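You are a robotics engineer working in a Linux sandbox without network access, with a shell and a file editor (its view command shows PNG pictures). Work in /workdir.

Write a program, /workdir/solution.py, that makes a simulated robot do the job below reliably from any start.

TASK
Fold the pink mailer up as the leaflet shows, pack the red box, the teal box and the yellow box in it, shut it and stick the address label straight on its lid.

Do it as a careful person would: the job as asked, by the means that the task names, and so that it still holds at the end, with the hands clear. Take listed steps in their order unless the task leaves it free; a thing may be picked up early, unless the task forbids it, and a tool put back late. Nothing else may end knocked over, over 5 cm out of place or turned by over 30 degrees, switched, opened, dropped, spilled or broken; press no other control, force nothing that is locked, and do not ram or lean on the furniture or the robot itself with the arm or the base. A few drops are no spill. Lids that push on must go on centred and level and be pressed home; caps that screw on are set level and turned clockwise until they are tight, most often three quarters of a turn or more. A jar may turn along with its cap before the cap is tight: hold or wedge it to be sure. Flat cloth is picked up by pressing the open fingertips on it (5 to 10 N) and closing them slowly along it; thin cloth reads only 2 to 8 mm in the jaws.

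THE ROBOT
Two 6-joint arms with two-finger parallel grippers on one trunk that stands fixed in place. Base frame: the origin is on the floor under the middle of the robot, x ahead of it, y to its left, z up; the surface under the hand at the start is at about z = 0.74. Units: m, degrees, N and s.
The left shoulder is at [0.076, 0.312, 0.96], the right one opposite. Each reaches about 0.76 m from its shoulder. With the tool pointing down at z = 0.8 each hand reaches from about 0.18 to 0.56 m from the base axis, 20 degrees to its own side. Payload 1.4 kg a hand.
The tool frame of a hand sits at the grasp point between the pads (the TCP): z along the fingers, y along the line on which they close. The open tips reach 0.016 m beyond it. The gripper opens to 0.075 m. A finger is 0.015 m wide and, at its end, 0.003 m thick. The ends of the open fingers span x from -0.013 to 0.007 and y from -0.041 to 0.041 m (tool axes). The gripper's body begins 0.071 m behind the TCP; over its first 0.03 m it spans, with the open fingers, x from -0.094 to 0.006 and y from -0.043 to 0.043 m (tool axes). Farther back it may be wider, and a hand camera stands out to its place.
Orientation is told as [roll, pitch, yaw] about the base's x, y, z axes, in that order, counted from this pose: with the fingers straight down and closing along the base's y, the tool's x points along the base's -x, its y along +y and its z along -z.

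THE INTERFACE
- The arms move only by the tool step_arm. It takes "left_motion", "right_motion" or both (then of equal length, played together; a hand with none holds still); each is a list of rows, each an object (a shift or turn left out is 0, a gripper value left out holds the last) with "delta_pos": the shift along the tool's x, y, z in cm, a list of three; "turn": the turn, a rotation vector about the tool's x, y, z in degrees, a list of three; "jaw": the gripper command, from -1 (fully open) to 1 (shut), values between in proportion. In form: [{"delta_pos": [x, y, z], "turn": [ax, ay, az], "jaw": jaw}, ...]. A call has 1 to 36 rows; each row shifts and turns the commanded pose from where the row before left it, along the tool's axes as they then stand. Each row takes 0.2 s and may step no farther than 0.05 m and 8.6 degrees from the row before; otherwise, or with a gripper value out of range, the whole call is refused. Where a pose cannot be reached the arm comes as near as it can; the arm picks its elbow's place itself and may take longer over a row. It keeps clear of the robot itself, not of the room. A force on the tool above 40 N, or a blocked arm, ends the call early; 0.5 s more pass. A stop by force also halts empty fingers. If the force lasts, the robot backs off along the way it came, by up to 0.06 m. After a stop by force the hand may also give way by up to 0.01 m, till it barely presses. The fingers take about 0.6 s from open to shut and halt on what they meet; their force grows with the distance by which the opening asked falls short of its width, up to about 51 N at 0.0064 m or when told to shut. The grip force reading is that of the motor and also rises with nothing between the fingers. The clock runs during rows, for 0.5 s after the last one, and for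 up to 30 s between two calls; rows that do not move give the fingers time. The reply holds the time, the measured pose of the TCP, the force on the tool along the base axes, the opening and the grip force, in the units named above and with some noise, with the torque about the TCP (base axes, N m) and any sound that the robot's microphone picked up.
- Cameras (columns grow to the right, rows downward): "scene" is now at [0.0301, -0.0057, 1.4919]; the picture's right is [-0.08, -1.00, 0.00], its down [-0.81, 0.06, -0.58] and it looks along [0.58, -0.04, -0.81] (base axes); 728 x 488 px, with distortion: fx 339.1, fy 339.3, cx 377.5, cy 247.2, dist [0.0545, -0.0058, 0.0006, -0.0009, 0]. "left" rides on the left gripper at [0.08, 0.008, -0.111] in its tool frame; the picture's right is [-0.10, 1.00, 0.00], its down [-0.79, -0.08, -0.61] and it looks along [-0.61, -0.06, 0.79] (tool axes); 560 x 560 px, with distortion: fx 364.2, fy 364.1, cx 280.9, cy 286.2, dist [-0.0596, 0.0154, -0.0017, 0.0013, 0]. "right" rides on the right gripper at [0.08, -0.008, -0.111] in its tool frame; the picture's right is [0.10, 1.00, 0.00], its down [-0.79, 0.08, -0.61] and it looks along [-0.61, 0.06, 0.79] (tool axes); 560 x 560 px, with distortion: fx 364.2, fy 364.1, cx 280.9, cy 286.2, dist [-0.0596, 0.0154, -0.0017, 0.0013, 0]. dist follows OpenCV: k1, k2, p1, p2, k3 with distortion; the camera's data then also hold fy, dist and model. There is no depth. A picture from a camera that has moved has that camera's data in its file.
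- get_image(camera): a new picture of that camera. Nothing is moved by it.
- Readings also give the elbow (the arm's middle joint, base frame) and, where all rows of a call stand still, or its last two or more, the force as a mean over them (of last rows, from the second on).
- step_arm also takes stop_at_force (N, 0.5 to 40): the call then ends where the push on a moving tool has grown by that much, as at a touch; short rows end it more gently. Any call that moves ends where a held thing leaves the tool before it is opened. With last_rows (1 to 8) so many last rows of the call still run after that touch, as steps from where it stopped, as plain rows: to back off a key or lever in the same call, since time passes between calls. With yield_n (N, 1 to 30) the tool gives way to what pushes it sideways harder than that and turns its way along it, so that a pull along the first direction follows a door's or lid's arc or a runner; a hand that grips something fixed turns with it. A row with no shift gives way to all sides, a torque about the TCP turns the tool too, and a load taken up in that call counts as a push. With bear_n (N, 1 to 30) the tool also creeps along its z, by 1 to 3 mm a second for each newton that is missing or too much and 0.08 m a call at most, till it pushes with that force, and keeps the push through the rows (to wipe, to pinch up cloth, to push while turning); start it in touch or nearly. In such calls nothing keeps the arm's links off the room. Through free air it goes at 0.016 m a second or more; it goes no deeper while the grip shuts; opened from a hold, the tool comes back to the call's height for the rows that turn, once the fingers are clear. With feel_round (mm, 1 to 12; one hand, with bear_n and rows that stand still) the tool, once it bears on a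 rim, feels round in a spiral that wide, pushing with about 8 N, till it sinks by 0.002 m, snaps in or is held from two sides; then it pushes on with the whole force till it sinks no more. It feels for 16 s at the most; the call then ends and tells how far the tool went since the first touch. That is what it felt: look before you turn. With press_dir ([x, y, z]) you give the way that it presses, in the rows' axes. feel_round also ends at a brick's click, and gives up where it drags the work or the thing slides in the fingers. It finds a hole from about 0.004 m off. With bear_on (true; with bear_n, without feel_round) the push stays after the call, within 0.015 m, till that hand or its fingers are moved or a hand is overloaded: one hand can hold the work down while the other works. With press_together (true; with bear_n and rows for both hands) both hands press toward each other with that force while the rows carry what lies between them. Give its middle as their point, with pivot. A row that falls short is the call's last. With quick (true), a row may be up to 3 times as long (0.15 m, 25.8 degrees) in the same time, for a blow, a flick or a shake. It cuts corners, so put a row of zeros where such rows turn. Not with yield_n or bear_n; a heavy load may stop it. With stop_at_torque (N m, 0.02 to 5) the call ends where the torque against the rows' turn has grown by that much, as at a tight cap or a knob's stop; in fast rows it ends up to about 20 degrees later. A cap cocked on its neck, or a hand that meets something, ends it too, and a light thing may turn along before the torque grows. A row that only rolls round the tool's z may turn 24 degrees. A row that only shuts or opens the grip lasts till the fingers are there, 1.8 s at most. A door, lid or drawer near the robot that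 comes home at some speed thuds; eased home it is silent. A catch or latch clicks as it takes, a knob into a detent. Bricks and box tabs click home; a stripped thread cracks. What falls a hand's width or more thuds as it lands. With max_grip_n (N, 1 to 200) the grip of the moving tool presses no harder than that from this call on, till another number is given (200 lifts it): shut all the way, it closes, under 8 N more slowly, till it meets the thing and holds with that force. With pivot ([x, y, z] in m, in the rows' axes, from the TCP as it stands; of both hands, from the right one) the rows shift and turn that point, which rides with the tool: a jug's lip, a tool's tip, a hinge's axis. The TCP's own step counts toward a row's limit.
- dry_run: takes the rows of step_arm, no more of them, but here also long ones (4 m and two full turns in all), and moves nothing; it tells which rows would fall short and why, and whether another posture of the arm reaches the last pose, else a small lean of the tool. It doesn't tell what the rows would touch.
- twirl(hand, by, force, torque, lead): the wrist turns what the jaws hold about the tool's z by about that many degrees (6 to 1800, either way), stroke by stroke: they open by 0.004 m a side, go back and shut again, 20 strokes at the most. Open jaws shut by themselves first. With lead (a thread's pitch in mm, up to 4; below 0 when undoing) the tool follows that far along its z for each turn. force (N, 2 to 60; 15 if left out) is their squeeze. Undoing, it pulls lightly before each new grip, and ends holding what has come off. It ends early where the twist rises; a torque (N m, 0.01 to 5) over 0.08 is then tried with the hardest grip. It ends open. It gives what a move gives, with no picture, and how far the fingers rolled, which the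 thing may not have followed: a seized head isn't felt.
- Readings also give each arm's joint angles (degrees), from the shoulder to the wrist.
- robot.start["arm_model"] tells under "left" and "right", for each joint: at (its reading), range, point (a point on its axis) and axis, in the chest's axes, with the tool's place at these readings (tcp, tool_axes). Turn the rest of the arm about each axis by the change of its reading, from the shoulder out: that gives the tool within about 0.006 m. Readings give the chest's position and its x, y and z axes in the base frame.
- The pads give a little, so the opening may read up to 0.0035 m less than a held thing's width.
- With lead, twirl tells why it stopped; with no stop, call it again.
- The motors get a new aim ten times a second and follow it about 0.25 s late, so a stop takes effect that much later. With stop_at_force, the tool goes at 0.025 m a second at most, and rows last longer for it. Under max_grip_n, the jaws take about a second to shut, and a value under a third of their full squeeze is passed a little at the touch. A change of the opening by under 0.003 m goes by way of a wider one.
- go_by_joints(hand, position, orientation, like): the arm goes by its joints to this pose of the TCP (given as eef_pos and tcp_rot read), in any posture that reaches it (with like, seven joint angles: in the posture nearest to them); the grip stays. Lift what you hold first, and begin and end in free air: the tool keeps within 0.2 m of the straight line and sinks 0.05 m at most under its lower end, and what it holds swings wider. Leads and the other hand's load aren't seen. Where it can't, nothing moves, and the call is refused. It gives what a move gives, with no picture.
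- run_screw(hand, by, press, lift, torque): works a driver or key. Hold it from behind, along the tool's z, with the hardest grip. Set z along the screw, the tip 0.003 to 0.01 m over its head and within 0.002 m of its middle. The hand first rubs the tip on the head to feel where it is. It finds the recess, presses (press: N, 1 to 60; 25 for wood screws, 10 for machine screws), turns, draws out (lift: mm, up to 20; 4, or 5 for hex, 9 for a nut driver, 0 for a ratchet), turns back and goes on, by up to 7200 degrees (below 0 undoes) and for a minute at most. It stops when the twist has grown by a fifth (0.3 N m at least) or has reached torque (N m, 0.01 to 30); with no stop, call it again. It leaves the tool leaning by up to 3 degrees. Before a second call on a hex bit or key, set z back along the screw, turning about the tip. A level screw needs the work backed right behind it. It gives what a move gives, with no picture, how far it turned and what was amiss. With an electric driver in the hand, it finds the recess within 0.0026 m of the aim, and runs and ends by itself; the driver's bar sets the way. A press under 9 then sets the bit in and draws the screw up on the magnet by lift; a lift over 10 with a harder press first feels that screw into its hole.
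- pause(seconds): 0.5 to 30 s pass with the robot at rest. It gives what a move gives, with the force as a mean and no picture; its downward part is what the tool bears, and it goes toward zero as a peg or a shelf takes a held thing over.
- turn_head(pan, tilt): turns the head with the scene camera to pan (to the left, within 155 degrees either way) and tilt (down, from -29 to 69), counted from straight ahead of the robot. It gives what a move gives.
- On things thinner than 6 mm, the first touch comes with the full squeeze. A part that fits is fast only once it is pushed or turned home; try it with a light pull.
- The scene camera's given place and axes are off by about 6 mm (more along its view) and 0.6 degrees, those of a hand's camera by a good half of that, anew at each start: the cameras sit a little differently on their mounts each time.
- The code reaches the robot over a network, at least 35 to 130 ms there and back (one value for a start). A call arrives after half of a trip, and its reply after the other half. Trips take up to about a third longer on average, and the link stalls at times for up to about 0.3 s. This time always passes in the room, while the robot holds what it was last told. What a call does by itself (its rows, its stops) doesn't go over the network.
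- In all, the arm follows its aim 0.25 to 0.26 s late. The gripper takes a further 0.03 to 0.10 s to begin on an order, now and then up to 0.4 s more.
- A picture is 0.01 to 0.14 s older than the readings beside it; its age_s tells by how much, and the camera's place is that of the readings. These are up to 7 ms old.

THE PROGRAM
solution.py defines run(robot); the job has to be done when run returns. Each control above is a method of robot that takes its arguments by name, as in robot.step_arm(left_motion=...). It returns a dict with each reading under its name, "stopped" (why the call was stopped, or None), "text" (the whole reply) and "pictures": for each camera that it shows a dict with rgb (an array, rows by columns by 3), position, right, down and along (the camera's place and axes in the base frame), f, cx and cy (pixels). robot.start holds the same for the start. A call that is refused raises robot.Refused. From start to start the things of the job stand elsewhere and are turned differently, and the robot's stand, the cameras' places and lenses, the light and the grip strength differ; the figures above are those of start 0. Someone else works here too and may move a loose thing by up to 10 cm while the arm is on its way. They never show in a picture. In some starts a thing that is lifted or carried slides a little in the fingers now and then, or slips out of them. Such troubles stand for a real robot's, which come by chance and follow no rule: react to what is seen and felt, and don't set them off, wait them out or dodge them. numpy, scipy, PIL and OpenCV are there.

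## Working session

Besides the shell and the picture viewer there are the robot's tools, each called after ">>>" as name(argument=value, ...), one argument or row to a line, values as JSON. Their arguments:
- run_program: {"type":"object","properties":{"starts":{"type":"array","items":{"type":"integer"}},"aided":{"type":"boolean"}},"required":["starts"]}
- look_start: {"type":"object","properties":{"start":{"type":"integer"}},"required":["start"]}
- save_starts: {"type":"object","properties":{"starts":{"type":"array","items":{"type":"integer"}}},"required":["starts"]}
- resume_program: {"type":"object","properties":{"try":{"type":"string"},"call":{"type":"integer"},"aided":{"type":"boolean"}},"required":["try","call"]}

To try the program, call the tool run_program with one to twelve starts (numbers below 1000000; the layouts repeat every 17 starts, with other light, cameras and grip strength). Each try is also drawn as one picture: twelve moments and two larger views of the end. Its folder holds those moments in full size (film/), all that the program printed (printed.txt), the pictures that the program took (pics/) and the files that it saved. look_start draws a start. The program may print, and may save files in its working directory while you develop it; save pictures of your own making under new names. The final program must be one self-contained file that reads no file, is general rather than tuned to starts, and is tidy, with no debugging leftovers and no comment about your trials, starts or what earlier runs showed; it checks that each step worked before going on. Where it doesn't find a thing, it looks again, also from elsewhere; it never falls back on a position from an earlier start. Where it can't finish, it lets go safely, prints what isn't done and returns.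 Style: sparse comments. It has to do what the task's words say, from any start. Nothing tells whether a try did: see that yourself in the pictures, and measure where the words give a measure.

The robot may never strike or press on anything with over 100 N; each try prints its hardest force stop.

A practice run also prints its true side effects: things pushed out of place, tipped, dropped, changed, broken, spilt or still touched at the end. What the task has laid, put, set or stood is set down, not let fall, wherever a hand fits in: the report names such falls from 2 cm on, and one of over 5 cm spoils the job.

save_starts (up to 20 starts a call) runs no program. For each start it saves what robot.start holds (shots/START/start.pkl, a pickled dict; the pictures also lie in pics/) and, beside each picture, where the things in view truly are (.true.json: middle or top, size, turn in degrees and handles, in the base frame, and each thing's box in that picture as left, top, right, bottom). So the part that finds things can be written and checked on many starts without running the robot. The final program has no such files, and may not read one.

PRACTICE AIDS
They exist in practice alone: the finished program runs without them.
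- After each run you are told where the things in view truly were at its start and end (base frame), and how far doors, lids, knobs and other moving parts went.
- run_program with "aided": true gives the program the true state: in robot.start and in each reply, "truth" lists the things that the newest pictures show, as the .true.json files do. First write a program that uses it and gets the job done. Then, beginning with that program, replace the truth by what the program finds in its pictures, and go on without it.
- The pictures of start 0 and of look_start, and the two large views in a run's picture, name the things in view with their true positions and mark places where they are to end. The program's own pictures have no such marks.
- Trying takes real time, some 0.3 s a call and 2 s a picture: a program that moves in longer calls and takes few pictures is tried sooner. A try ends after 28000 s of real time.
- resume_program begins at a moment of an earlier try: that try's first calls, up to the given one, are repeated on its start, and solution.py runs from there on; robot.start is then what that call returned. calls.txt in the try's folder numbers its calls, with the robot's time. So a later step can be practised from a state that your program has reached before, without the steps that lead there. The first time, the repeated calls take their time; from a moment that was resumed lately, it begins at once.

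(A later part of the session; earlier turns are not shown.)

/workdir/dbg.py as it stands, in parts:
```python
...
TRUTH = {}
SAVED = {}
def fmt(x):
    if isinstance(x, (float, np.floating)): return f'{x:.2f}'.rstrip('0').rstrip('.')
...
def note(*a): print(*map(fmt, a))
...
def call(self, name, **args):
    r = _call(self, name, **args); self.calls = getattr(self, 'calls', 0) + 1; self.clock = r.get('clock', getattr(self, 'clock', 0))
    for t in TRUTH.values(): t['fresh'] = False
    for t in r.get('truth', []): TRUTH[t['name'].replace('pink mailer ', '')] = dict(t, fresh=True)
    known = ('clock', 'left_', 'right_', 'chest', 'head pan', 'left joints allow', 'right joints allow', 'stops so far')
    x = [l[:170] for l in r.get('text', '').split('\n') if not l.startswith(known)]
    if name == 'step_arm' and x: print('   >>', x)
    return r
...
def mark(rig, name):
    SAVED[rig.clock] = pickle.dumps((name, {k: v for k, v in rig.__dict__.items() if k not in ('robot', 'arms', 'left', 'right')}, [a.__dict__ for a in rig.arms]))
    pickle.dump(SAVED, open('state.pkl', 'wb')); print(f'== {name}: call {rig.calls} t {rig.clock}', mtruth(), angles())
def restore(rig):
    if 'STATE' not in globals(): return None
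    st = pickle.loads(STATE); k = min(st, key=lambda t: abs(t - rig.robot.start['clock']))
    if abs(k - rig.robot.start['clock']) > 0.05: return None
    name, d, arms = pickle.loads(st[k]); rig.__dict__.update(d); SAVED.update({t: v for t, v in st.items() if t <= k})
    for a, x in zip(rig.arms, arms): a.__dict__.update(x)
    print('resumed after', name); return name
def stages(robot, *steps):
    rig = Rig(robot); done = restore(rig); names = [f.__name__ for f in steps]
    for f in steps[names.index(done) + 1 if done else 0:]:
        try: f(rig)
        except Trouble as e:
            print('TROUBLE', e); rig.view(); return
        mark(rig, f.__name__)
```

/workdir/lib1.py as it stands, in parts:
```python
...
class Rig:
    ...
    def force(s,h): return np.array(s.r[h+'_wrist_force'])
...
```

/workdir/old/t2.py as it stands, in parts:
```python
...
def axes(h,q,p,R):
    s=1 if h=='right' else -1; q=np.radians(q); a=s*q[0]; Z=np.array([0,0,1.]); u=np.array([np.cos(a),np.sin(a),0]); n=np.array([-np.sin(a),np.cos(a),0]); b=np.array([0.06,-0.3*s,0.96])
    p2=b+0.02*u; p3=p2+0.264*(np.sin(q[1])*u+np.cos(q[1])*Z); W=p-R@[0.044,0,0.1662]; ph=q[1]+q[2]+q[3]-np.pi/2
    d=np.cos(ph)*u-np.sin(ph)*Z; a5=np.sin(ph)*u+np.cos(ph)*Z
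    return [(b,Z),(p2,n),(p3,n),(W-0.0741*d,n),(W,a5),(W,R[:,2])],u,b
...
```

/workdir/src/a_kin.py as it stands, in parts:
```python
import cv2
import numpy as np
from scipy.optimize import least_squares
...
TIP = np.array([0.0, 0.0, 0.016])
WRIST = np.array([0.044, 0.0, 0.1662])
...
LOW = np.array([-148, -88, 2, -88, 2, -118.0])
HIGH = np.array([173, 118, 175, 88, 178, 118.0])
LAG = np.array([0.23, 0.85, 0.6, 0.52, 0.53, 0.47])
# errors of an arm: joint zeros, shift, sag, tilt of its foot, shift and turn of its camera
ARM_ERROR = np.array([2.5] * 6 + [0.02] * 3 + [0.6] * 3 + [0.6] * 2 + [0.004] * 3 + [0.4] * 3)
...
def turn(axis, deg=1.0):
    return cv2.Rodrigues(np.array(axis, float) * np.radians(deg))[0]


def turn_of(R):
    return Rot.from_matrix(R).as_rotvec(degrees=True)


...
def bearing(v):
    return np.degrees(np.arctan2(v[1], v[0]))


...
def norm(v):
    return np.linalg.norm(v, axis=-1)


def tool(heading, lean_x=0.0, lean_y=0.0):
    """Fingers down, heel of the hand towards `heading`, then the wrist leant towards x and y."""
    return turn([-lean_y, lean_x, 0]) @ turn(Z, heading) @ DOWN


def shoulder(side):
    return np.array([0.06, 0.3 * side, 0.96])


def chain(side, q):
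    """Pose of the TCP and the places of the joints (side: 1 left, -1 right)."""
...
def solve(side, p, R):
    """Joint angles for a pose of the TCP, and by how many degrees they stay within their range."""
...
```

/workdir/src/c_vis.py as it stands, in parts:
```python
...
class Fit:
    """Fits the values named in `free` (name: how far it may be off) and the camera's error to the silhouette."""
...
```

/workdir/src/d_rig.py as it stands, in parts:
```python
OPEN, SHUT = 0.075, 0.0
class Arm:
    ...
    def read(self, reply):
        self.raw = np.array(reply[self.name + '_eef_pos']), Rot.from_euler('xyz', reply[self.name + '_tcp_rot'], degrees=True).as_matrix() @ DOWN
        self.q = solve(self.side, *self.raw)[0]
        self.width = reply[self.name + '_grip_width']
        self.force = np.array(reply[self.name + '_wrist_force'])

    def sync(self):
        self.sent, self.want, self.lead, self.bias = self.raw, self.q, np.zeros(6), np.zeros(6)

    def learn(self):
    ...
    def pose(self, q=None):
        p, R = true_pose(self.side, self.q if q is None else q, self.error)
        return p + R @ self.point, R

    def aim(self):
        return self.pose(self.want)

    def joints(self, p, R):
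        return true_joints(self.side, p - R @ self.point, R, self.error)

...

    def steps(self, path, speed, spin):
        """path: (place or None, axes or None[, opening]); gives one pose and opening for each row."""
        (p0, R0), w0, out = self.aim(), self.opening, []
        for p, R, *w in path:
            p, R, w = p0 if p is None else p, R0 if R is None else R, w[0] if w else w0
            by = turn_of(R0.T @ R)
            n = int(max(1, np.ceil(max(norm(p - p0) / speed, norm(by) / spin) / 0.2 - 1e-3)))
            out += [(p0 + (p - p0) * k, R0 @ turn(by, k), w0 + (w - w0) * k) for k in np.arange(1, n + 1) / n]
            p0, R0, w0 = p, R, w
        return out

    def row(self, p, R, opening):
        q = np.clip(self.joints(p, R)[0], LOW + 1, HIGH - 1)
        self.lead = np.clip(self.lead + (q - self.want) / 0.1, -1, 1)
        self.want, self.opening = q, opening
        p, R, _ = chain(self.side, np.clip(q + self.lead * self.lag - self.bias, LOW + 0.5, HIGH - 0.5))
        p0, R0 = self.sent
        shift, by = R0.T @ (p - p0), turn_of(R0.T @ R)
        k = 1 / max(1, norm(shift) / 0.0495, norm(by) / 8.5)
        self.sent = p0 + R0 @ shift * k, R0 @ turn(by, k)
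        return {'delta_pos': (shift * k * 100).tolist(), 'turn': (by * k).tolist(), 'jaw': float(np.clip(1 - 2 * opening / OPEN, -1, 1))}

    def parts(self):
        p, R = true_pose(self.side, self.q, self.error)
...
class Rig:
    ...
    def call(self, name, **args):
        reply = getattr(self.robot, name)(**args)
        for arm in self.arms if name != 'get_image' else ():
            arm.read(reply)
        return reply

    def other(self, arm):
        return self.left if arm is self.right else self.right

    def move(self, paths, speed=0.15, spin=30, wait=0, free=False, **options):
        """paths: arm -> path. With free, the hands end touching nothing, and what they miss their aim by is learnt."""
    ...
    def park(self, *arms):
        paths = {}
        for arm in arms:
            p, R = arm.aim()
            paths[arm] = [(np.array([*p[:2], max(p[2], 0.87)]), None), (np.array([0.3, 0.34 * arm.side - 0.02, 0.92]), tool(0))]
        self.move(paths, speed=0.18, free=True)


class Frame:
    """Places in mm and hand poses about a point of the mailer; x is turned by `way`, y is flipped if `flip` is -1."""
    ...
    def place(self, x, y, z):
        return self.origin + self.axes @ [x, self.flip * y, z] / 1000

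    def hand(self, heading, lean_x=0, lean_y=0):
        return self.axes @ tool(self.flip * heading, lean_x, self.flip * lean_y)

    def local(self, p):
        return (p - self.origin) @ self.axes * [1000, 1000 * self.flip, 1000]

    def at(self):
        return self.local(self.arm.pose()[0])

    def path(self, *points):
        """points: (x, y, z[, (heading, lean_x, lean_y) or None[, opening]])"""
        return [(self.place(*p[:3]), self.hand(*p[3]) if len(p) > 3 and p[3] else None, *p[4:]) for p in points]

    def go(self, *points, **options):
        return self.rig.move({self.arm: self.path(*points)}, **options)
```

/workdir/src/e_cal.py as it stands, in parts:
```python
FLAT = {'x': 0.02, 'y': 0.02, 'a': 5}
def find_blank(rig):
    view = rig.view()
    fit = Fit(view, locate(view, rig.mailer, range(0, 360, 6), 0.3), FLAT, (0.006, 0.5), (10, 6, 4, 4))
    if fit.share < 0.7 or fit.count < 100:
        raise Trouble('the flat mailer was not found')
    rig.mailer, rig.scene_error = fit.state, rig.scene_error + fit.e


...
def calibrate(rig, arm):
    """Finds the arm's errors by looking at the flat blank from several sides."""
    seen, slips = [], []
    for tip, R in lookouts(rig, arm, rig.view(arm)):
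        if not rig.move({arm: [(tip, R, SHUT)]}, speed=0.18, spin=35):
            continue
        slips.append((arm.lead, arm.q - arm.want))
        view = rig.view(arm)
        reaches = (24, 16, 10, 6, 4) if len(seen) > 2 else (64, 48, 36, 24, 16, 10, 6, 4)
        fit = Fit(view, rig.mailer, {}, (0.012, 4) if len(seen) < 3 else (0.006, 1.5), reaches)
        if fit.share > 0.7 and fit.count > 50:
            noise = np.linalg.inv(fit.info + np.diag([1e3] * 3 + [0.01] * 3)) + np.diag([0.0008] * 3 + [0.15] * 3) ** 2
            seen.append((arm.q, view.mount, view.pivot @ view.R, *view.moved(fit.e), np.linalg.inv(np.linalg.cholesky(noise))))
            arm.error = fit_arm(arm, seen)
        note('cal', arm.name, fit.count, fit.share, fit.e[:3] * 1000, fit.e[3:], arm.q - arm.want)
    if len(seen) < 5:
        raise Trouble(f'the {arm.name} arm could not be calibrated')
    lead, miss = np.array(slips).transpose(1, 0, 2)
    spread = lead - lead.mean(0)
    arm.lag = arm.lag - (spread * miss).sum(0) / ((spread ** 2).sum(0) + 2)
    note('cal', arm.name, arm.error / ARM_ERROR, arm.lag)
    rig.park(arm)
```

View /workdir/tmp/a.png

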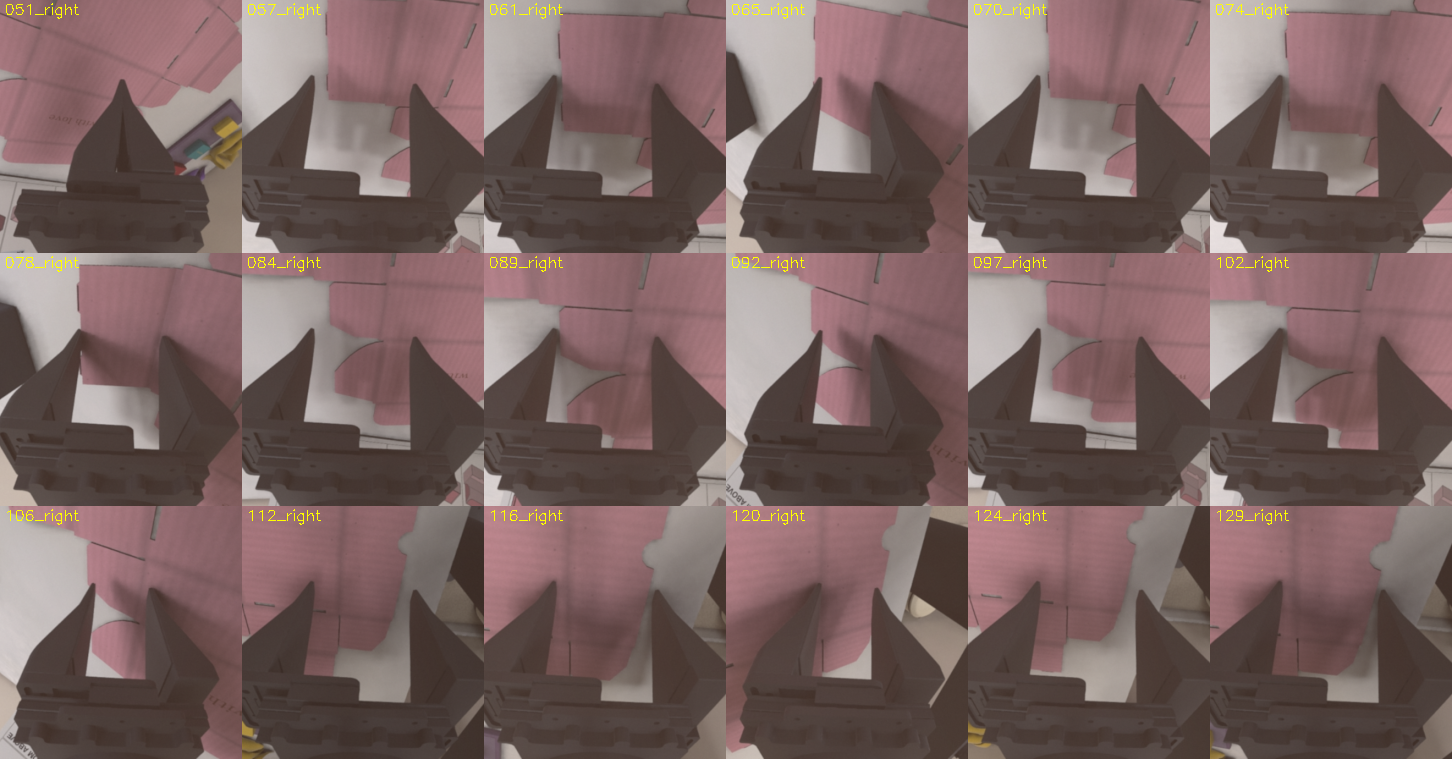

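```bash
cd /workdir && cat old/lib2.py | cut -c1-260; cat old/body033.py | cut -c1-260
```

```text
BASE={'left':np.array([0.06,0.3]),'right':np.array([0.06,-0.3])}
Z=np.array([0,0,1.])
HALF=[(-117.5,0),(-117.5,88.5),(-115.5,113),(-100,138.5),(-57,138.5),(-57,152.8),(-53,157.5),(-51,218.5),(51,218.5),(53,157.5),(57,152.8),(57,138.5),(100,138.5),(115.5,113),(165,136),(203,136),(222,82.7),(265,78),(283.5,60),(283.5,0)]
OUTLINE=np.array(HALF+[(u,-v) for u,v in HALF[::-1]])/1000
def R2(a): a=np.radians(a); return np.array([[np.cos(a),-np.sin(a)],[np.sin(a),np.cos(a)]])
def wrap(a): return (a+180)%360-180
def reach_tool(h,p,heading=0):
    d=BASE[h]-p[:2]; r=np.linalg.norm(d)
    return tool(heading,np.degrees(np.arctan2(d[1],d[0])),np.interp(r,[0.44,0.52,0.59,0.65],[0,15,30,45]))
def settle(g,tol=0.002,n=2,axes=np.eye(3),**goals):
    for i in range(n):
        e={h:axes@(p-g.tip(h)) for h,p in goals.items()}
        if max(np.linalg.norm(x) for x in e.values())<tol: break
        g.go(**{h:(g.ctip(h)+e[h],None) for h in e},v=0.06)
def slide_path(p0,p1,shape,n=24):
    mid=lambda a:(lambda q:(q.max(0)+q.min(0))/2)(shape@R2(a).T)
    da=wrap(p1[2]-p0[2]); c0,c1=p0[:2]+mid(p0[2]),p1[:2]+mid(p1[2])
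    return np.array([[*(c0+(c1-c0)*t-mid(p0[2]+da*t)),p0[2]+da*t] for t in np.linspace(0,1,n+1)])
def spots():
    out=[(u,v) for u in (-35,0,35) for v in (-190,-125,-60,0,60,125,190)]
    flat=[(u,v) for u in (-88,88) for v in (-60,0,60)]+[(u,v) for u in (145,200) for v in (-55,0,55)]+[(185,110),(185,-110),(255,-50),(255,0),(255,50)]
    return np.array(out+flat)/1000
def drag(g,path,S):
    P=np.array([S@R2(a).T+[x,y] for x,y,a in path])
    r={h:np.linalg.norm(P-BASE[h],axis=2) for h in HANDS}
    ok={h:(r[h]<0.56)&(r[h]>0.22)&(P[...,0]>g.xmin) for h in HANDS}
    d=P[:,:,None]-P[:,None]
    good=np.cumprod(ok['left'][:,:,None]&ok['right'][:,None]&(d[...,1]>0.16)&(np.linalg.norm(d,axis=3)>0.2),axis=0)
    far=(good*(np.maximum(r['left']-0.44,0)[:,:,None]+np.maximum(r['right']-0.44,0)[:,None])).max(0)
    score=good.sum(0)-far*20+np.minimum(np.linalg.norm(d[0],axis=2),0.3)*5
    i,j=np.unravel_index(score.argmax(),score.shape); n=good[:,i,j].sum()
    print('drag',S[i],S[j],n,len(path),far[i,j])
    Q={'left':P[:n,i],'right':P[:n,j]}; at=lambda p,z:np.array([*p[:2],0.74+z])
    for h in HANDS: g.T[h]=TIP
    g.go(**{h:[(at(g.ctip(h),max(0.07,g.ctip(h)[2]-0.74)),None,1),(at(Q[h][0],0.07),reach_tool(h,Q[h][0])),(at(Q[h][0],0.015),None)] for h in HANDS},v=0.2)
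    e={h:at(Q[h][0],0.015)-g.tip(h) for h in HANDS}
    g.go(**{h:(at(Q[h][0],-0.008)+e[h],None) for h in HANDS},v=0.06,tag='press')
    m0={h:g.tip(h) for h in HANDS}; c0={h:g.ctip(h) for h in HANDS}
    step=max(1,int(n*0.012/max(np.linalg.norm(np.diff(Q[h],axis=0),axis=1).sum() for h in HANDS)))
    ks=list(range(step,n-1,step))+[n-1]
    g.go(**{h:[(c0[h]+[*(Q[h][k]-Q[h][0]),0],reach_tool(h,Q[h][k])) for k in ks] for h in HANDS},v=0.15,tag='dragged')
    settle(g,axes=np.diag([1,1,0]),tol=0.004,**{h:m0[h]+[*(Q[h][-1]-Q[h][0]),0] for h in HANDS}); g.show('settled')
    g.go(**{h:[(at(g.tip(h),g.ctip(h)[2]-0.74),None),(at(g.tip(h),0.02),None),(at(g.tip(h),0.07),None)] for h in HANDS},v=0.15,tag='lifted')
def mpose(g):
    m=g.truth['pink mailer']; return np.array([*m['centre'][:2],wrap(m['yaw']+90)])
def place(g,goal,shape=OUTLINE,S=None):
    for i in range(5):
        p=mpose(g); print('pose',p)
        if np.linalg.norm(p[:2]-goal[:2])<0.015 and abs(wrap(p[2]-goal[2]))<6: break
        drag(g,slide_path(p,np.array(goal),shape),spots() if S is None else S)
    g.frame()
def quiet(g): g.robot.turn_head(pan=150,tilt=0)
def touch(g,h,u,v,R,jaw=1,depth=7,via=60):
    W=g.W
    g.go(**{h:[(W(u,v,via),R,jaw),(W(u,v,25),R)]},v=0.2)
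    g.go(**{h:(W(u,v,13),R)},v=0.05)
    e=g.L(g.tip(h))-[u,v,13]
    g.go(**{h:(W(u-e[0],v-e[1],-depth-e[2]),R)},v=0.06)
    return g.L(g.ctip(h)),g.L(g.tip(h))
class Work:
    """one hand working in a frame on the mailer: origin (u, v), x turned by `turn`, mirrored if s<0"""
    def __init__(m,g,h,u=0,v=0,turn=0,s=1):
        m.g=g; m.h=h; m.s=s; m.e=np.zeros(3); m.O=g.W(u,v,0); m.M=g.M@rot(Z,turn)
    def P(m,x,y,z): return m.O+m.M@[x,m.s*y,z]/1000
    def R(m,hd,ld=0,l=0): return m.M@tool(m.s*hd,m.s*ld,l)
    def at(m): return m.M.T@(m.g.tip(m.h)-m.O)*1000*[1,m.s,1]
    def pts(m,L): return [(m.P(*p[:3])+m.e,m.R(*p[3:6]) if len(p)>3 else None,*p[6:]) for p in L]
    def go(m,*L,**k): return m.g.go(**{m.h:m.pts(L)},**k)
    def trim(m,*p):
        m.go(p,v=0.06); m.e=np.clip(m.g.ctip(m.h)-m.g.tip(m.h),-0.014,0.014)
    def land(m,x,y,o,depth,via=60,jaw=1):
        m.go((x,y,via,*o,jaw),(x,y,26),v=0.2); m.trim(x,y,13); m.go((x,y,-depth),v=0.06); return m.at()[2]
def park(g,*hs):
    g.go(**{h:[(np.array([*g.tip(h)[:2],max(0.86,g.tip(h)[2])]),None),(np.array([0.3,0.33 if h=='left' else -0.36,0.92]),tool(0))] for h in hs},v=0.2)
def reach_lean(g,h,p,lean_dir,lean):
    """the wanted lean (mailer frame), plus what the arm needs to reach p"""
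    d=g.M.T@[*(BASE[h]-p[:2]),0]; r=np.linalg.norm(d); d=d[:2]/r; L=lean*R2(lean_dir)[:,0]
    L=L+d*max(0,np.interp(r,[0.36,0.44,0.52,0.59,0.65],[-15,0,15,30,45])-L@d)
    return np.degrees(np.arctan2(L[1],L[0])),np.linalg.norm(L)
def hold(g,h,u,v,hd,lean_dir,lean,force=15,via=60):
    m=Work(g,h); ld,l=reach_lean(g,h,g.W(u,v,0),lean_dir,lean)
    m.go((u,v,via,hd,ld,l,1),(u,v,26),v=0.2); m.trim(u,v,13)
    b=np.radians(max(l-14,0)); along,across=force*np.cos(b)/0.65,force*np.sin(b)/0.17; l=np.radians(l)
    x,y=R2(ld)[:,0]*(across*np.cos(l)-along*np.sin(l))
    m.go((u,v,0),(u+x,v+y,-along*np.cos(l)-across*np.sin(l)),v=0.07); g.show('hold',[h])
def unhold(g,h,z=70):
    p=g.tip(h); g.go(**{h:[(p+[0,0,0.01],None),(np.array([*p[:2],0.74+z/1000]),None)]},v=0.15)
def lv(hd,x,y): return (hd,np.degrees(np.arctan2(y,x)),np.hypot(x,y))
def lift_edge(m,hd,y,L,top):
    """pins the edge that lies at x=L with the finger tips and raises it a little"""
    for k,(yaw,tx) in enumerate(((0,0),(-5,0),(0,3),(5,0),(0,-3),(-8,2))):
        o=lambda l:lv(hd+np.sign(-hd)*yaw,l,np.sign(-hd)*tx)
        z0=m.land(L+14,y,o(0),2,via=35)
        m.go((L-14,y,z0-2,*o(3)),(L-45,y,z0-3,*o(9)),v=0.06,tag='push')
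        m.go((L-45,y,z0+40),(top[0],y,z0+top[1],*o(12)),v=0.12,tag='up')
        if m.at()[0]>top[0]+16: return z0
        y=-y
    return None
def press_to(m,x,y,z,o):
    c=z
    for i in range(5):
        m.go((x,y,c,*o),v=0.06,tag='press'); e=m.at()[2]-z
        if e<1.5: break
        c-=min(e*1.1+2,14)
def carry(g,h,goal,u=-60,v=-35):
    g.pic('scene'); g.frame(); m=Work(g,h); hd=min((90,-90),key=lambda a:abs(wrap(mpose(g)[2]/2+goal[2]/2+a-(30 if h=='right' else -30))))
    m.go((u,v,110,hd,0,0,0),(u,v,70),v=0.2); m.trim(u,v,62); m.go((u,v,42),v=0.1)
    g.go(**{h:(None,None,1)},wait=2,tag='grip')
    p0=mpose(g); t0=g.ctip(h); R=g.cmd[h][1]; pts=[]
    for x,y,a in slide_path(p0,np.array(goal),OUTLINE[abs(OUTLINE[:,0])<0.07],12)[1:]:
        Q=rot(Z,a-p0[2]); pts.append((Q@(t0-[*p0[:2],0])+[x,y,0],Q@R))
    g.go(**{h:pts},v=0.15,tag='carried')
    g.go(**{h:[(None,None,0)]*3+[(g.ctip(h)+[0,0,0.07],None)]},tag='left it')
    g.pic('scene'); g.frame(); print(mpose(g))
def overfold(g,m,hd,L,name,zend,lean):
    y=25
    z0=lift_edge(m,hd,y,L,(L-56,L))
    m.go((-5,y,z0+L+6,hd,0,15),(-28,y,z0+L,hd,0,20),v=0.08,tag='over')
    m.go((5,y,90,hd,0,15),(L+8,y,80),(L+18,y,30,hd,0,15),(L+14,y,z0+9,hd,0,20),v=0.15,tag='away')
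    m.go((L-17,y,z0+9),(10,y,z0+0.5*L),(-25,y,z0+0.66*L,hd,0,lean),(-0.8*L,y,z0+0.5*L),v=0.1,tag='arc')
    press_to(m,-0.82*L,y,z0+zend,(hd,0,lean))
    m.go((-0.7*L,y,45),(10,y,75),(L,y,85),v=0.15,tag='back')
def front_wall(g):
    hold(g,'right',28,0,90,0,22)
    overfold(g,Work(g,'left',-56,0,180),-90,61.5,'front wall',19,15)
    unhold(g,'right')
def flap(g):
    m=Work(g,'right',227.3,0,0); m.go((70,0,90,90,0,0),v=0.2)
    hold(g,'left',135,-15,90,180,25,via=90)
    overfold(g,m,90,56.2,'tuck flap',4,20)
    unhold(g,'left',90)
def back_wall(g):
    hold(g,'left',-32,0,90,180,16,via=90)
    m=Work(g,'right',118,0,0); L=110
    z0=lift_edge(m,90,0,L+2,(L-62,88))
    m.go((L+25,0,80,90,0,10),(L+35,0,30,90,0,25),(L+25,0,z0+9,90,0,32),v=0.15,tag='away')
    m=Work(g,'right'); m.trim(245,0,z0+9)
    m.go((200,0,z0+9,90,0,42),(145,0,z0+9,90,0,46),v=0.1,tag='under')
    m.trim(142,0,z0+6); m.go((142,0,z0-6),v=0.05,tag='low'); z0=m.at()[2]
    for u,z,l in ((112,-2,46),(88,0,46),(78,22,44),(60,42,40),(35,50,35),(8,42,30)):
        m.go((u,0,z0+z,90,0,l),v=0.1,tag='arc')
    g.pic('scene')
    press_to(m,0,0,z0+17,(90,0,25))
    g.pic('scene')
    m.go((20,0,40,90,0,35),(80,0,35,90,0,45),(150,0,35),(230,0,60,90,0,30),v=0.1,tag='back')
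    unhold(g,'left',100); g.pic('scene'); print(g.angles())
def run(robot):
    g=Rig(robot); g.pic('scene'); g.frame()
    front_wall(g); park(g,'left'); carry(g,'right',[0.38,-0.01,-90]); flap(g); g.pic('scene'); g.frame(); back_wall(g)
```

```bash
cd /workdir && python3 - <<'E'
s=open('src/a_kin.py').read()
s=s.replace("LAG = np.array","STIFF = np.array([80, 80, 80, 10, 10, 10.0])\nLAG = np.array")
open('src/a_kin.py','w').write(s)
s=open('src/d_rig.py').read()
s=s.replace("""        self.sent, self.want, self.lead, self.bias = self.raw, self.q, np.zeros(6), np.zeros(6)
""","""        self.sent, self.want, self.lead, self.bias, self.push = self.raw, self.q, np.zeros(6), np.zeros(6), np.zeros(3)
""")
a=s.index("    def steps(self"); b=s.index("        p0, R0 = self.sent")
s=s[:a]+'''    def steps(self, path, speed, spin):
        """path: (place, axes, opening, push in N), None for what stays; gives the same for each row."""
        last, out = (*self.aim(), self.opening, self.push), []
        for point in path:
            p0, R0, w0, f0 = last
            p, R, w, f = last = [old if new is None else new for old, new in zip_longest(last, point)]
            by = turn_of(R0.T @ R)
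            n = int(max(1, np.ceil(max(norm(p - p0) / speed, norm(by) / spin, norm((f - f0) * [4, 4, 1]) / 50) / 0.2 - 1e-3)))
            out += [(p0 + (p - p0) * k, R0 @ turn(by, k), w0 + (w - w0) * k, f0 + (f - f0) * k) for k in np.arange(1, n + 1) / n]
        return out

    def give(self, q, push):
        if not push.any():
            return 0
        lever = np.array([self.pose(q + d)[0] for d in 0.1 * np.eye(6)]) - self.pose(q)[0]
        return np.degrees(lever / np.radians(0.1) @ push / STIFF)

    def row(self, p, R, opening, push):
        q = np.clip(self.joints(p, R)[0], LOW + 1, HIGH - 1)
        self.lead = np.clip(self.lead + (q - self.want) / 0.1, -1, 1)
        self.want, self.opening, self.push = q, opening, push
        p, R, _ = chain(self.side, np.clip(q + self.give(q, push) + self.lead * self.lag - self.bias, LOW + 0.5, HIGH - 0.5))
'''+s[b:]
a=s.index("    def path(self, *points)"); b=s.index("    def go(self")
s=s[:a]+'''    def point(self, x, y, z, hand=None, opening=None, push=None):
        return self.place(x, y, z), hand and self.hand(*hand), opening, push and self.axes @ np.multiply(push, [1, self.flip, 1])

    def path(self, *points):
        return [self.point(*p) for p in points]

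'''+s[b:]
open('src/d_rig.py','w').write(s)
s=open('src/a_kin.py').read()
s=s.replace("import cv2\n","from itertools import zip_longest\n\nimport cv2\n")
open('src/a_kin.py','w').write(s)
s=open('dbg.py').read()
s=s.replace("    for t in TRUTH.values(): t['fresh'] = False\n","""    if name == 'step_arm':
        for a in self.arms:
            if a.name + '_motion' in args: LOG.append((a.side, solve(a.side, *a.sent)[0], a.q, a.raw, a.force, r[a.name + '_torque'], a.push))
    for t in TRUTH.values(): t['fresh'] = False
""").replace("SAVED = {}","SAVED = {}\nLOG = []").replace("    pickle.dump(SAVED,","    pickle.dump(LOG, open('log.pkl', 'wb')); pickle.dump(SAVED,")
s=s.replace("for a, x in zip(rig.arms, arms): a.__dict__.update(x)","for a, x in zip(rig.arms, arms): a.__dict__.update(x)")
open('dbg.py','w').write(s)
s=open('src/e_cal.py').read()
s=s.replace("        note('cal', arm.name, fit.count, fit.share, fit.e[:3] * 1000, fit.e[3:], arm.q - arm.want)\n","")
s=s.replace("note('cal', arm.name, arm.error / ARM_ERROR, arm.lag)","note('cal', arm.name, len(seen))")
open('src/e_cal.py','w').write(s)
E
cat > body.py <<'E'
def prepare(rig):
    rig.call('turn_head', pan=0, tilt=60); rig.park(*rig.arms); find_blank(rig)
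    for arm in rig.arms: calibrate(rig, arm)

def look(rig, arm=None, free={}):
    view = rig.view(arm); fit = Fit(view, rig.mailer, {**FLAT, **free}, (0.001, 0.2))
    if fit.count > 30: rig.mailer = fit.state
def ang(name):
    names = dict(RIW=('right inner wall', 'right wall top'), LIW=('left inner wall', 'left wall top'), FW=('front wall',), RFE=('right front ear',), LFE=('left front ear',), RBE=('right back ear',), LBE=('left back ear',))[name]
    return float(sum(TRUTH[n]['now'] for n in names)) if all(n in TRUTH for n in names) else np.nan
NONE = (0, 0, 0)
def lift(rig, arm, name, u, v, way, L, two, N, F, r0=-1.5, H=3.5):
    m = Frame(rig, arm, u, v, way); arm.point = TIP
    hd = max((90, -90), key=lambda a: arm.room(m.path((30, 0, 0, (a, 0)), (20, 0, 15, (a, -30)))))
    o = lambda r: (hd, -r, 0); c = L + 3 - 37.5
    m.go((c, 0, 40, o(r0), OPEN), free=True); look(rig, arm); m = Frame(rig, arm, u, v, way)
    m.go((c, 0, 20, o(r0)), speed=0.08, free=True); m.go((c, 0, 9, o(r0)), speed=0.04, free=True)
    m.go((c, 0, -1), (c, 0, -1, None, None, (0, 0, -N)), speed=0.04); a1 = m.at(); f1 = arm.force[2]
    side = np.sign(m.hand(hd)[:, 1] @ -m.axes[:, 0]); roll = lambda: -side * np.degrees(arm.pose()[1][2, 1]); ra = roll()
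    m.go((c, 0, -1, None, 0.058), wait=3, max_grip_n=F); w1 = arm.width; an = ang(name); a2 = m.at()
    if two:
        arm.point = TIP - [0, side * w1 / 2, 0]; x = m.at()[0]
        m.go((x, 0, -1, o(r0), w1, (-H, 0, -N)), (x, 0, 0, None, w1, (-H, 0, 0)), (x - 1, 0, 9), speed=0.04)
    else:
        arm.point = TIP + [0, side * w1 / 2, 0]; x = m.at()[0]
        m.go((x, 0, 0, o(8), None, (0, 0, -N * 0.8)), spin=20)
    b1 = ang(name); arm.point = TIP - [0, side * arm.width / 2, 0]; z1 = m.at()[2]
    rig.move({arm: [(None, None)]}, wait=3); b2 = ang(name); arm.point = TIP
    note(name, arm.name[0], f'two{two} N{N} F{F}', a1 - [c, 0, 0], f1, 'roll', ra, 'w', w1 * 1000, 'dx', a2[0] - c, '| z', z1, 'ang', an, b1, b2, 'OK' if b2 > 5 else '-')
    x = m.at()[0]; m.go((x, 0, 12, o(0), OPEN, NONE), (x + 5, 0, 40), max_grip_n=200, free=True)

def trials(rig):
    import itertools
    P = itertools.cycle([(0, 24, 14), (1, 24, 14), (0, 16, 10), (1, 16, 10), (1, 10, 6), (0, 32, 18), (1, 32, 18)])
    for name, (u, v, t, L) in dict(RIW=(0, -155, -90, 62), FW=(-56, 30, 180, 61.5), LIW=(0, 155, 90, 62), RBE=(80, -88.5, -90, 50), LBE=(80, 88.5, 90, 50), LFE=(-80, 88.5, 90, 50), RFE=(-80, -88.5, -90, 50)).items():
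        room = lambda arm: max(arm.room(Frame(rig, arm, u, v, t).path((30, 0, 0, (a, 0)), (20, 0, 15, (a, -30)))) for a in (90, -90))
        arm = max(rig.arms, key=room); B = rig.other(arm); m = Frame(rig, arm, u, v, t)
        if room(arm) < 12 or m.place(30, 0, 0)[0] < 0.26: continue
        rig.park(*rig.arms); f = Frame(rig, B); wa = m.place(25, 0, 180); opts = []
        for bu, bv, lx, ly in itertools.product((-40, 40), (-70, 0, 70), (-20, 0, 20), (-20, 0, 20)):
            p = f.place(bu, bv, 0); R = tool(bearing(p - shoulder(B.side)), lx, ly); w = p - R @ (WRIST + TIP)
            if p[0] > 0.26 and (w - wa)[1] * B.side > 0.08: opts.append((min(B.room([(p, R)]), 15) + min(norm(w - wa), 0.22) * 300 - np.hypot(lx, ly) * 0.1 - abs(m.local(p)[1]) * 0.05, p, R))
        if not opts: continue
        s, p, R = max(opts, key=lambda o: o[0])
        if s < 55: continue
        for k in range(5):
            two, N, F = next(P)
            if two: rig.move({B: [(p + 0.05 * Z, R, SHUT), (p + 0.01 * Z,), (p - 0.001 * Z,), (None, None, None, -15 * Z)]}, speed=0.12)
            lift(rig, arm, name, u, v, t, L, two, N, F)
            if two: rig.move({B: [(None, None, None, 0 * Z), (p + 0.05 * Z,)]})
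            if not ang(name) < 1: break

def run(robot): stages(robot, prepare, trials)
E
./mk
```

```text
01:15:09
```

>>> run_program(
  starts=[4,14],
  aided=true,
)

```text
start 4: the program ran to its end; ended at 320 s after 191 calls; force stops 1, the hardest at 40 N; side effects: none; picture: runs/040_start4/film.png
truly, at the start (base frame, m): pink mailer middle [0.356, -0.003, 0.741], turned -76.0 degrees; red box middle [0.379, 0.272, 0.76], turned 87.0 degrees; pink mailer inside top [0.36, -0.002, 0.742], turned -76.0 degrees; teal box middle [0.463, 0.267, 0.761], turned 87.0 degrees; yellow box middle [0.548, 0.262, 0.76], turned 87.0 degrees; address label middle [0.398, -0.38, 0.815], turned -82.0 degrees; pink mailer front wall middle [0.272, -0.023, 0.741], turned to -0.0 degrees (shut 90.0, open 0.0); pink mailer right front ear middle [0.301, -0.133, 0.741], turned to -0.0 degrees (shut 90.0, open 0.0); pink mailer right outer wall middle [0.386, -0.121, 0.741], turned to 0.0 degrees (shut 90.0, open 0.0); pink mailer right wall top middle [0.394, -0.154, 0.741], turned to -0.0 degrees (shut 90.0, open 0.0); pink mailer left front ear middle [0.246, 0.087, 0.741], turned to -0.0 degrees (shut 90.0, open 0.0); pink mailer right inner wall middle [0.401, -0.185, 0.741], turned to -0.0 degrees (shut 90.0, open 0.0); pink mailer left outer wall middle [0.327, 0.116, 0.741], turned to 0.1 degrees (shut 90.0, open 0.0); pink mailer back wall middle [0.441, 0.018, 0.741], turned to 0.1 degrees (shut 90.0, open 0.0); pink mailer right back ear middle [0.466, -0.092, 0.741], turned to 0.0 degrees (shut 90.0, open 0.0); pink mailer left wall top middle [0.319, 0.148, 0.741], turned to -0.1 degrees (shut 90.0, open 0.0)
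truly, at the end (base frame, m): pink mailer middle [0.353, 0.001, 0.741], turned -77.0 degrees; red box middle [0.378, 0.276, 0.76], turned 86.0 degrees; pink mailer inside top [0.357, 0.002, 0.742], turned -77.0 degrees; teal box middle [0.463, 0.27, 0.761], turned 86.0 degrees; yellow box middle [0.548, 0.264, 0.76], turned 86.0 degrees; pink mailer right front ear middle [0.296, -0.128, 0.742], turned to 1.0 degrees (shut 90.0, open 0.0); pink mailer left outer wall middle [0.325, 0.12, 0.741], turned to 0.0 degrees (shut 90.0, open 0.0); pink mailer left front ear middle [0.244, 0.092, 0.741], turned to 0.2 degrees (shut 90.0, open 0.0); pink mailer right outer wall middle [0.381, -0.117, 0.741], turned to 0.0 degrees (shut 90.0, open 0.0); pink mailer front wall middle [0.269, -0.019, 0.741], turned to 0.2 degrees (shut 90.0, open 0.0); pink mailer left wall top middle [0.318, 0.152, 0.741], turned to 0.4 degrees (shut 90.0, open 0.0); pink mailer right wall top middle [0.389, -0.15, 0.741], turned to 0.4 degrees (shut 90.0, open 0.0); pink mailer right inner wall middle [0.397, -0.182, 0.742], turned to 0.4 degrees (shut 90.0, open 0.0); pink mailer left inner wall middle [0.31, 0.184, 0.741], turned to -0.5 degrees (shut 90.0, open 0.0); pink mailer left back ear middle [0.41, 0.131, 0.741], turned to 0.3 degrees (shut 90.0, open 0.0); pink mailer back wall middle [0.438, 0.021, 0.741], turned to 0.0 degrees (shut 90.0, open 0.0)
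truly, parts that move: pink mailer front wall turns from 90 (shut) to 0 (open) degrees: -0 at the start, -0.1 to 8.9 on the way, 0.2 at the end; pink mailer right front ear turns from 90 (shut) to 0 (open) degrees: -0 at the start, -0 to 12.7 on the way, 1 at the end; pink mailer right outer wall turns from 90 (shut) to 0 (open) degrees: 0 at the start, -0.1 to 3.2 on the way, 0 at the end; pink mailer right wall top turns from 90 (shut) to 0 (open) degrees: -0 at the start, -0 to 1.8 on the way, 0.4 at the end; pink mailer left front ear turns from 90 (shut) to 0 (open) degrees: -0 at the start, -0 to 0.2 on the way, 0.2 at the end; pink mailer right inner wall turns from 90 (shut) to 0 (open) degrees: -0 at the start, -0.8 to 9 on the way, 0.4 at the end; pink mailer left outer wall turns from 90 (shut) to 0 (open) degrees: 0.1 at the start, -0.1 to 0.1 on the way, 0 at the end; pink mailer back wall turns from 90 (shut) to 0 (open) degrees: 0.1 at the start, 0 to 0.3 on the way, 0 at the end
passed its limit at 40 N (the readings are from after the stop); the commanded pose is now the measured one']
FW l two0 N32 F18 [3.2 -3.6 -6.1] 31.8 roll -0.64 w 70.6 dx 1.91 | z 6.38 ang 0.6 8.9 6.9 OK
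   >> ['right hand out of reach, approached as far as the arm can: row 4 (row 4: the arm would meet the other arm; short by 0.011 m and 0.0 degrees)']
   >> ['left hand out of reach, approached as far as the arm can: row 1 (row 1: the arm would meet the other arm; short by 0.01 m and 2.0 degrees)']
FW l two1 N32 F18 [4.1 -5.8 -7.1] 31.8 roll -0.56 w 68.1 dx 3.04 | z 5.3 ang 0.4 5.4 0.7 -
   >> ['left hand out of reach, approached as far as the arm can: row 3 (row 3: the arm would meet the other arm; short by 0.01 m and 0.0 degrees)']
!! room right -18 None
   >> ['left hand out of reach, approached as far as the arm can: row 2 (row 2: the arm would meet the other arm; short by 0.034 m and 0.0 degrees)']
LIW l two0 N24 F14 [1.7 0.3 -2.1] 24.2 roll -0.95 w 71.7 dx 1.8 | z 6.19 ang 0 0.1 0.1 -
   >> ['right hand out of reach, approached as far as the arm can: row 9 (row 9: the arm would meet the other arm; short by 0.023 m and 3.0 degrees)']
   >> ['left hand out of reach, approached as far as the arm can: row 2 (row 2: the arm would meet the other arm; short by 0.005 m and 1.0 degrees)']
   >> ['left hand out of reach, approached as far as the arm can: row 1 (row 1: the arm would meet the other arm; short by 0.014 m and 1.0 degrees)']
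   >> ['left hand out of reach, approached as far as the arm can: row 1 (row 1: the arm would meet the other arm; short by 0.02 m and 1.0 degrees)']
   >> ['left hand out of reach, approached as far as the arm can: row 1 (row 1: the arm would meet the other arm; short by 0.019 m and 1.0 degrees)']
LIW l two1 N24 F14 [-0.5 1.6 14] -0.4 roll -1.74 w 64.3 dx -0.09 | z 12.93 ang -0.1 -0.1 -0.1 -
   >> ['left hand out of reach, approached as far as the arm can: row 1 (row 1: the arm would meet the other arm; short by 0.004 m and 3.0 degrees)']
LIW l two0 N16 F10 [0.4 -0.9 -1.4] 17.6 roll -1.05 w 70.9 dx 0.33 | z 6.92 ang 0 0.1 0.1 -
LIW l two1 N16 F10 [0.3 -0.4 -1.7] 16.7 roll -0.84 w 69.3 dx 0.25 | z 12.22 ang 0.1 -0.1 -0.1 -
LIW l two1 N10 F6 [1.1 -0.3 -1.1] 12.3 roll -1.45 w 67.1 dx 2.07 | z 11.31 ang 0 -0.1 -0.1 -
RFE r two0 N32 F18 [2.1 -2.7 -5.7] 31.7 roll -0.57 w 71.1 dx 1.73 | z 6.67 ang 0.5 12.7 11 OK
RFE r two1 N32 F18 [3 -2.7 -7.4] 30.8 roll -0.59 w 64.8 dx 3.21 | z 11.15 ang 0 1 1 -
== trials: call 191 t 319.7 M353,1,13

start 14: the program ran to its end; ended at 254 s after 163 calls; force stops 1, the hardest at 40 N; side effects: none; picture: runs/040_start14/film.png
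truly, at the start (base frame, m): pink mailer middle [0.376, -0.178, 0.741], turned -88.0 degrees; red box middle [0.366, 0.179, 0.759], turned -167.0 degrees; pink mailer inside top [0.38, -0.178, 0.742], turned -88.0 degrees; teal box middle [0.347, 0.261, 0.76], turned -167.0 degrees; yellow box middle [0.327, 0.344, 0.759], turned -167.0 degrees; address label middle [0.404, -0.51, 0.815], turned -96.0 degrees; pink mailer left inner wall middle [0.368, 0.01, 0.741], turned to 0.0 degrees (shut 90.0, open 0.0); pink mailer front wall middle [0.289, -0.182, 0.741], turned to 0.0 degrees (shut 90.0, open 0.0); pink mailer left wall top middle [0.369, -0.023, 0.741], turned to 0.0 degrees (shut 90.0, open 0.0); pink mailer left front ear middle [0.286, -0.069, 0.741], turned to -0.0 degrees (shut 90.0, open 0.0); pink mailer left outer wall middle [0.37, -0.056, 0.741], turned to -0.0 degrees (shut 90.0, open 0.0); purple gift board middle [0.347, 0.261, 0.745], turned -167.0 degrees; pink mailer right front ear middle [0.295, -0.295, 0.741], turned to -0.0 degrees (shut 90.0, open 0.0); pink mailer right outer wall middle [0.381, -0.3, 0.741], turned to -0.0 degrees (shut 90.0, open 0.0); pink mailer left back ear middle [0.456, -0.061, 0.741], turned to 0.0 degrees (shut 90.0, open 0.0); pink mailer back wall middle [0.463, -0.174, 0.741], turned to -0.0 degrees (shut 90.0, open 0.0)
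truly, at the end (base frame, m): pink mailer middle [0.37, -0.141, 0.741], turned -89.0 degrees; red box middle [0.366, 0.179, 0.759], turned -167.0 degrees; pink mailer inside top [0.374, -0.141, 0.742], turned -89.0 degrees; address label middle [0.404, -0.51, 0.815], turned -96.0 degrees; pink mailer right front ear middle [0.287, -0.257, 0.741], turned to 0.7 degrees (shut 90.0, open 0.0); pink mailer left front ear middle [0.281, -0.03, 0.741], turned to 0.1 degrees (shut 90.0, open 0.0); pink mailer left outer wall middle [0.366, -0.019, 0.741], turned to 0.2 degrees (shut 90.0, open 0.0); pink mailer front wall middle [0.283, -0.144, 0.741], turned to 0.1 degrees (shut 90.0, open 0.0); pink mailer right outer wall middle [0.373, -0.263, 0.741], turned to 0.2 degrees (shut 90.0, open 0.0); pink mailer right wall top middle [0.374, -0.297, 0.741], turned to 0.6 degrees (shut 90.0, open 0.0); pink mailer left wall top middle [0.366, 0.014, 0.741], turned to 0.0 degrees (shut 90.0, open 0.0); pink mailer right inner wall middle [0.374, -0.329, 0.742], turned to 0.4 degrees (shut 90.0, open 0.0); pink mailer left inner wall middle [0.365, 0.047, 0.741], turned to 0.0 degrees (shut 90.0, open 0.0); pink mailer left back ear middle [0.452, -0.026, 0.741], turned to 0.0 degrees (shut 90.0, open 0.0); pink mailer back wall middle [0.457, -0.139, 0.741], turned to -0.0 degrees (shut 90.0, open 0.0); pink mailer right back ear middle [0.458, -0.252, 0.741], turned to 0.3 degrees (shut 90.0, open 0.0)
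truly, parts that move: pink mailer left inner wall turns from 90 (shut) to 0 (open) degrees: 0 at the start, 0 to 0 on the way, 0 at the end; pink mailer front wall turns from 90 (shut) to 0 (open) degrees: 0 at the start, 0 to 0.1 on the way, 0.1 at the end; pink mailer left wall top turns from 90 (shut) to 0 (open) degrees: 0 at the start, 0 to 0 on the way, 0 at the end; pink mailer left front ear turns from 90 (shut) to 0 (open) degrees: -0 at the start, -0 to 0.1 on the way, 0.1 at the end; pink mailer left outer wall turns from 90 (shut) to 0 (open) degrees: -0 at the start, -0 to 0.3 on the way, 0.2 at the end; pink mailer right front ear turns from 90 (shut) to 0 (open) degrees: -0 at the start, -0.4 to 0.7 on the way, 0.7 at the end; pink mailer right outer wall turns from 90 (shut) to 0 (open) degrees: -0 at the start, -0.1 to 0.2 on the way, 0.2 at the end; pink mailer left back ear turns from 90 (shut) to 0 (open) degrees: 0 at the start, 0 to 0.1 on the way, 0 at the end
cal left 5
!! room left 1 None
cal right 9
== prepare: call 45 t 53.2 M376,-178,2 
RIW r two0 N24 F14 [0.1 0.4 -2.3] 22.3 roll -1.52 w 65.2 dx 2.84 | z 8.28 ang 0.4 9.7 8.7 OK
   >> ['stopped in row 24 (left hand): the force on the tool passed its limit at 40 N (the readings are from after the stop); the commanded pose is now the measured one']
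RBE r two1 N24 F14 [1.7 -1.2 -2.9] 25.4 roll -1 w 72 dx 1.47 | z 6.06 ang 0.2 0.2 0.2 -
RBE r two0 N16 F10 [0.5 5.2 -2.3] 16.7 roll -0.92 w 71.3 dx 0.47 | z 8.35 ang 0.2 0.1 0.1 -
RBE r two1 N16 F10 [1.2 -1.6 -2.3] 16.7 roll -0.84 w 67.1 dx 0.65 | z 7.6 ang 0.1 0.3 0.3 -
RBE r two1 N10 F6 [0.2 -0.7 -1.3] 10.2 roll -1.73 w 63.1 dx 2.62 | z 9.6 ang 0.3 11.8 12 OK
RBE r two0 N32 F18 [1.6 -4.5 -8.2] 32.4 roll -1.04 w 68 dx 2.8 | z 6.14 ang 0.2 11 7.8 OK
RFE r two1 N32 F18 [0.8 -1 -2.6] 32.7 roll -1.29 w 60.2 dx 6.44 | z 12.39 ang -0.2 0 0 -
RFE r two0 N24 F14 [1 0.1 -3] 24.2 roll -1.29 w 70.8 dx 2.24 | z 6.91 ang 0 0.1 0.1 -
RFE r two1 N24 F14 [-1.8 4.4 -3.1] 22.4 roll -0.86 w 73.5 dx -1.59 | z 10.75 ang 0.1 0 0 -
RFE r two0 N16 F10 [1.6 1.6 -2.8] 14.2 roll -1.24 w 70.6 dx 2.1 | z 7.39 ang 0.1 0 0.1 -
RFE r two1 N16 F10 [1.6 0.1 -3] 15.6 roll -1.08 w 66.6 dx 1.72 | z 10.47 ang 0.2 0.7 0.7 -
== trials: call 163 t 254.0 M370,-141,1
```

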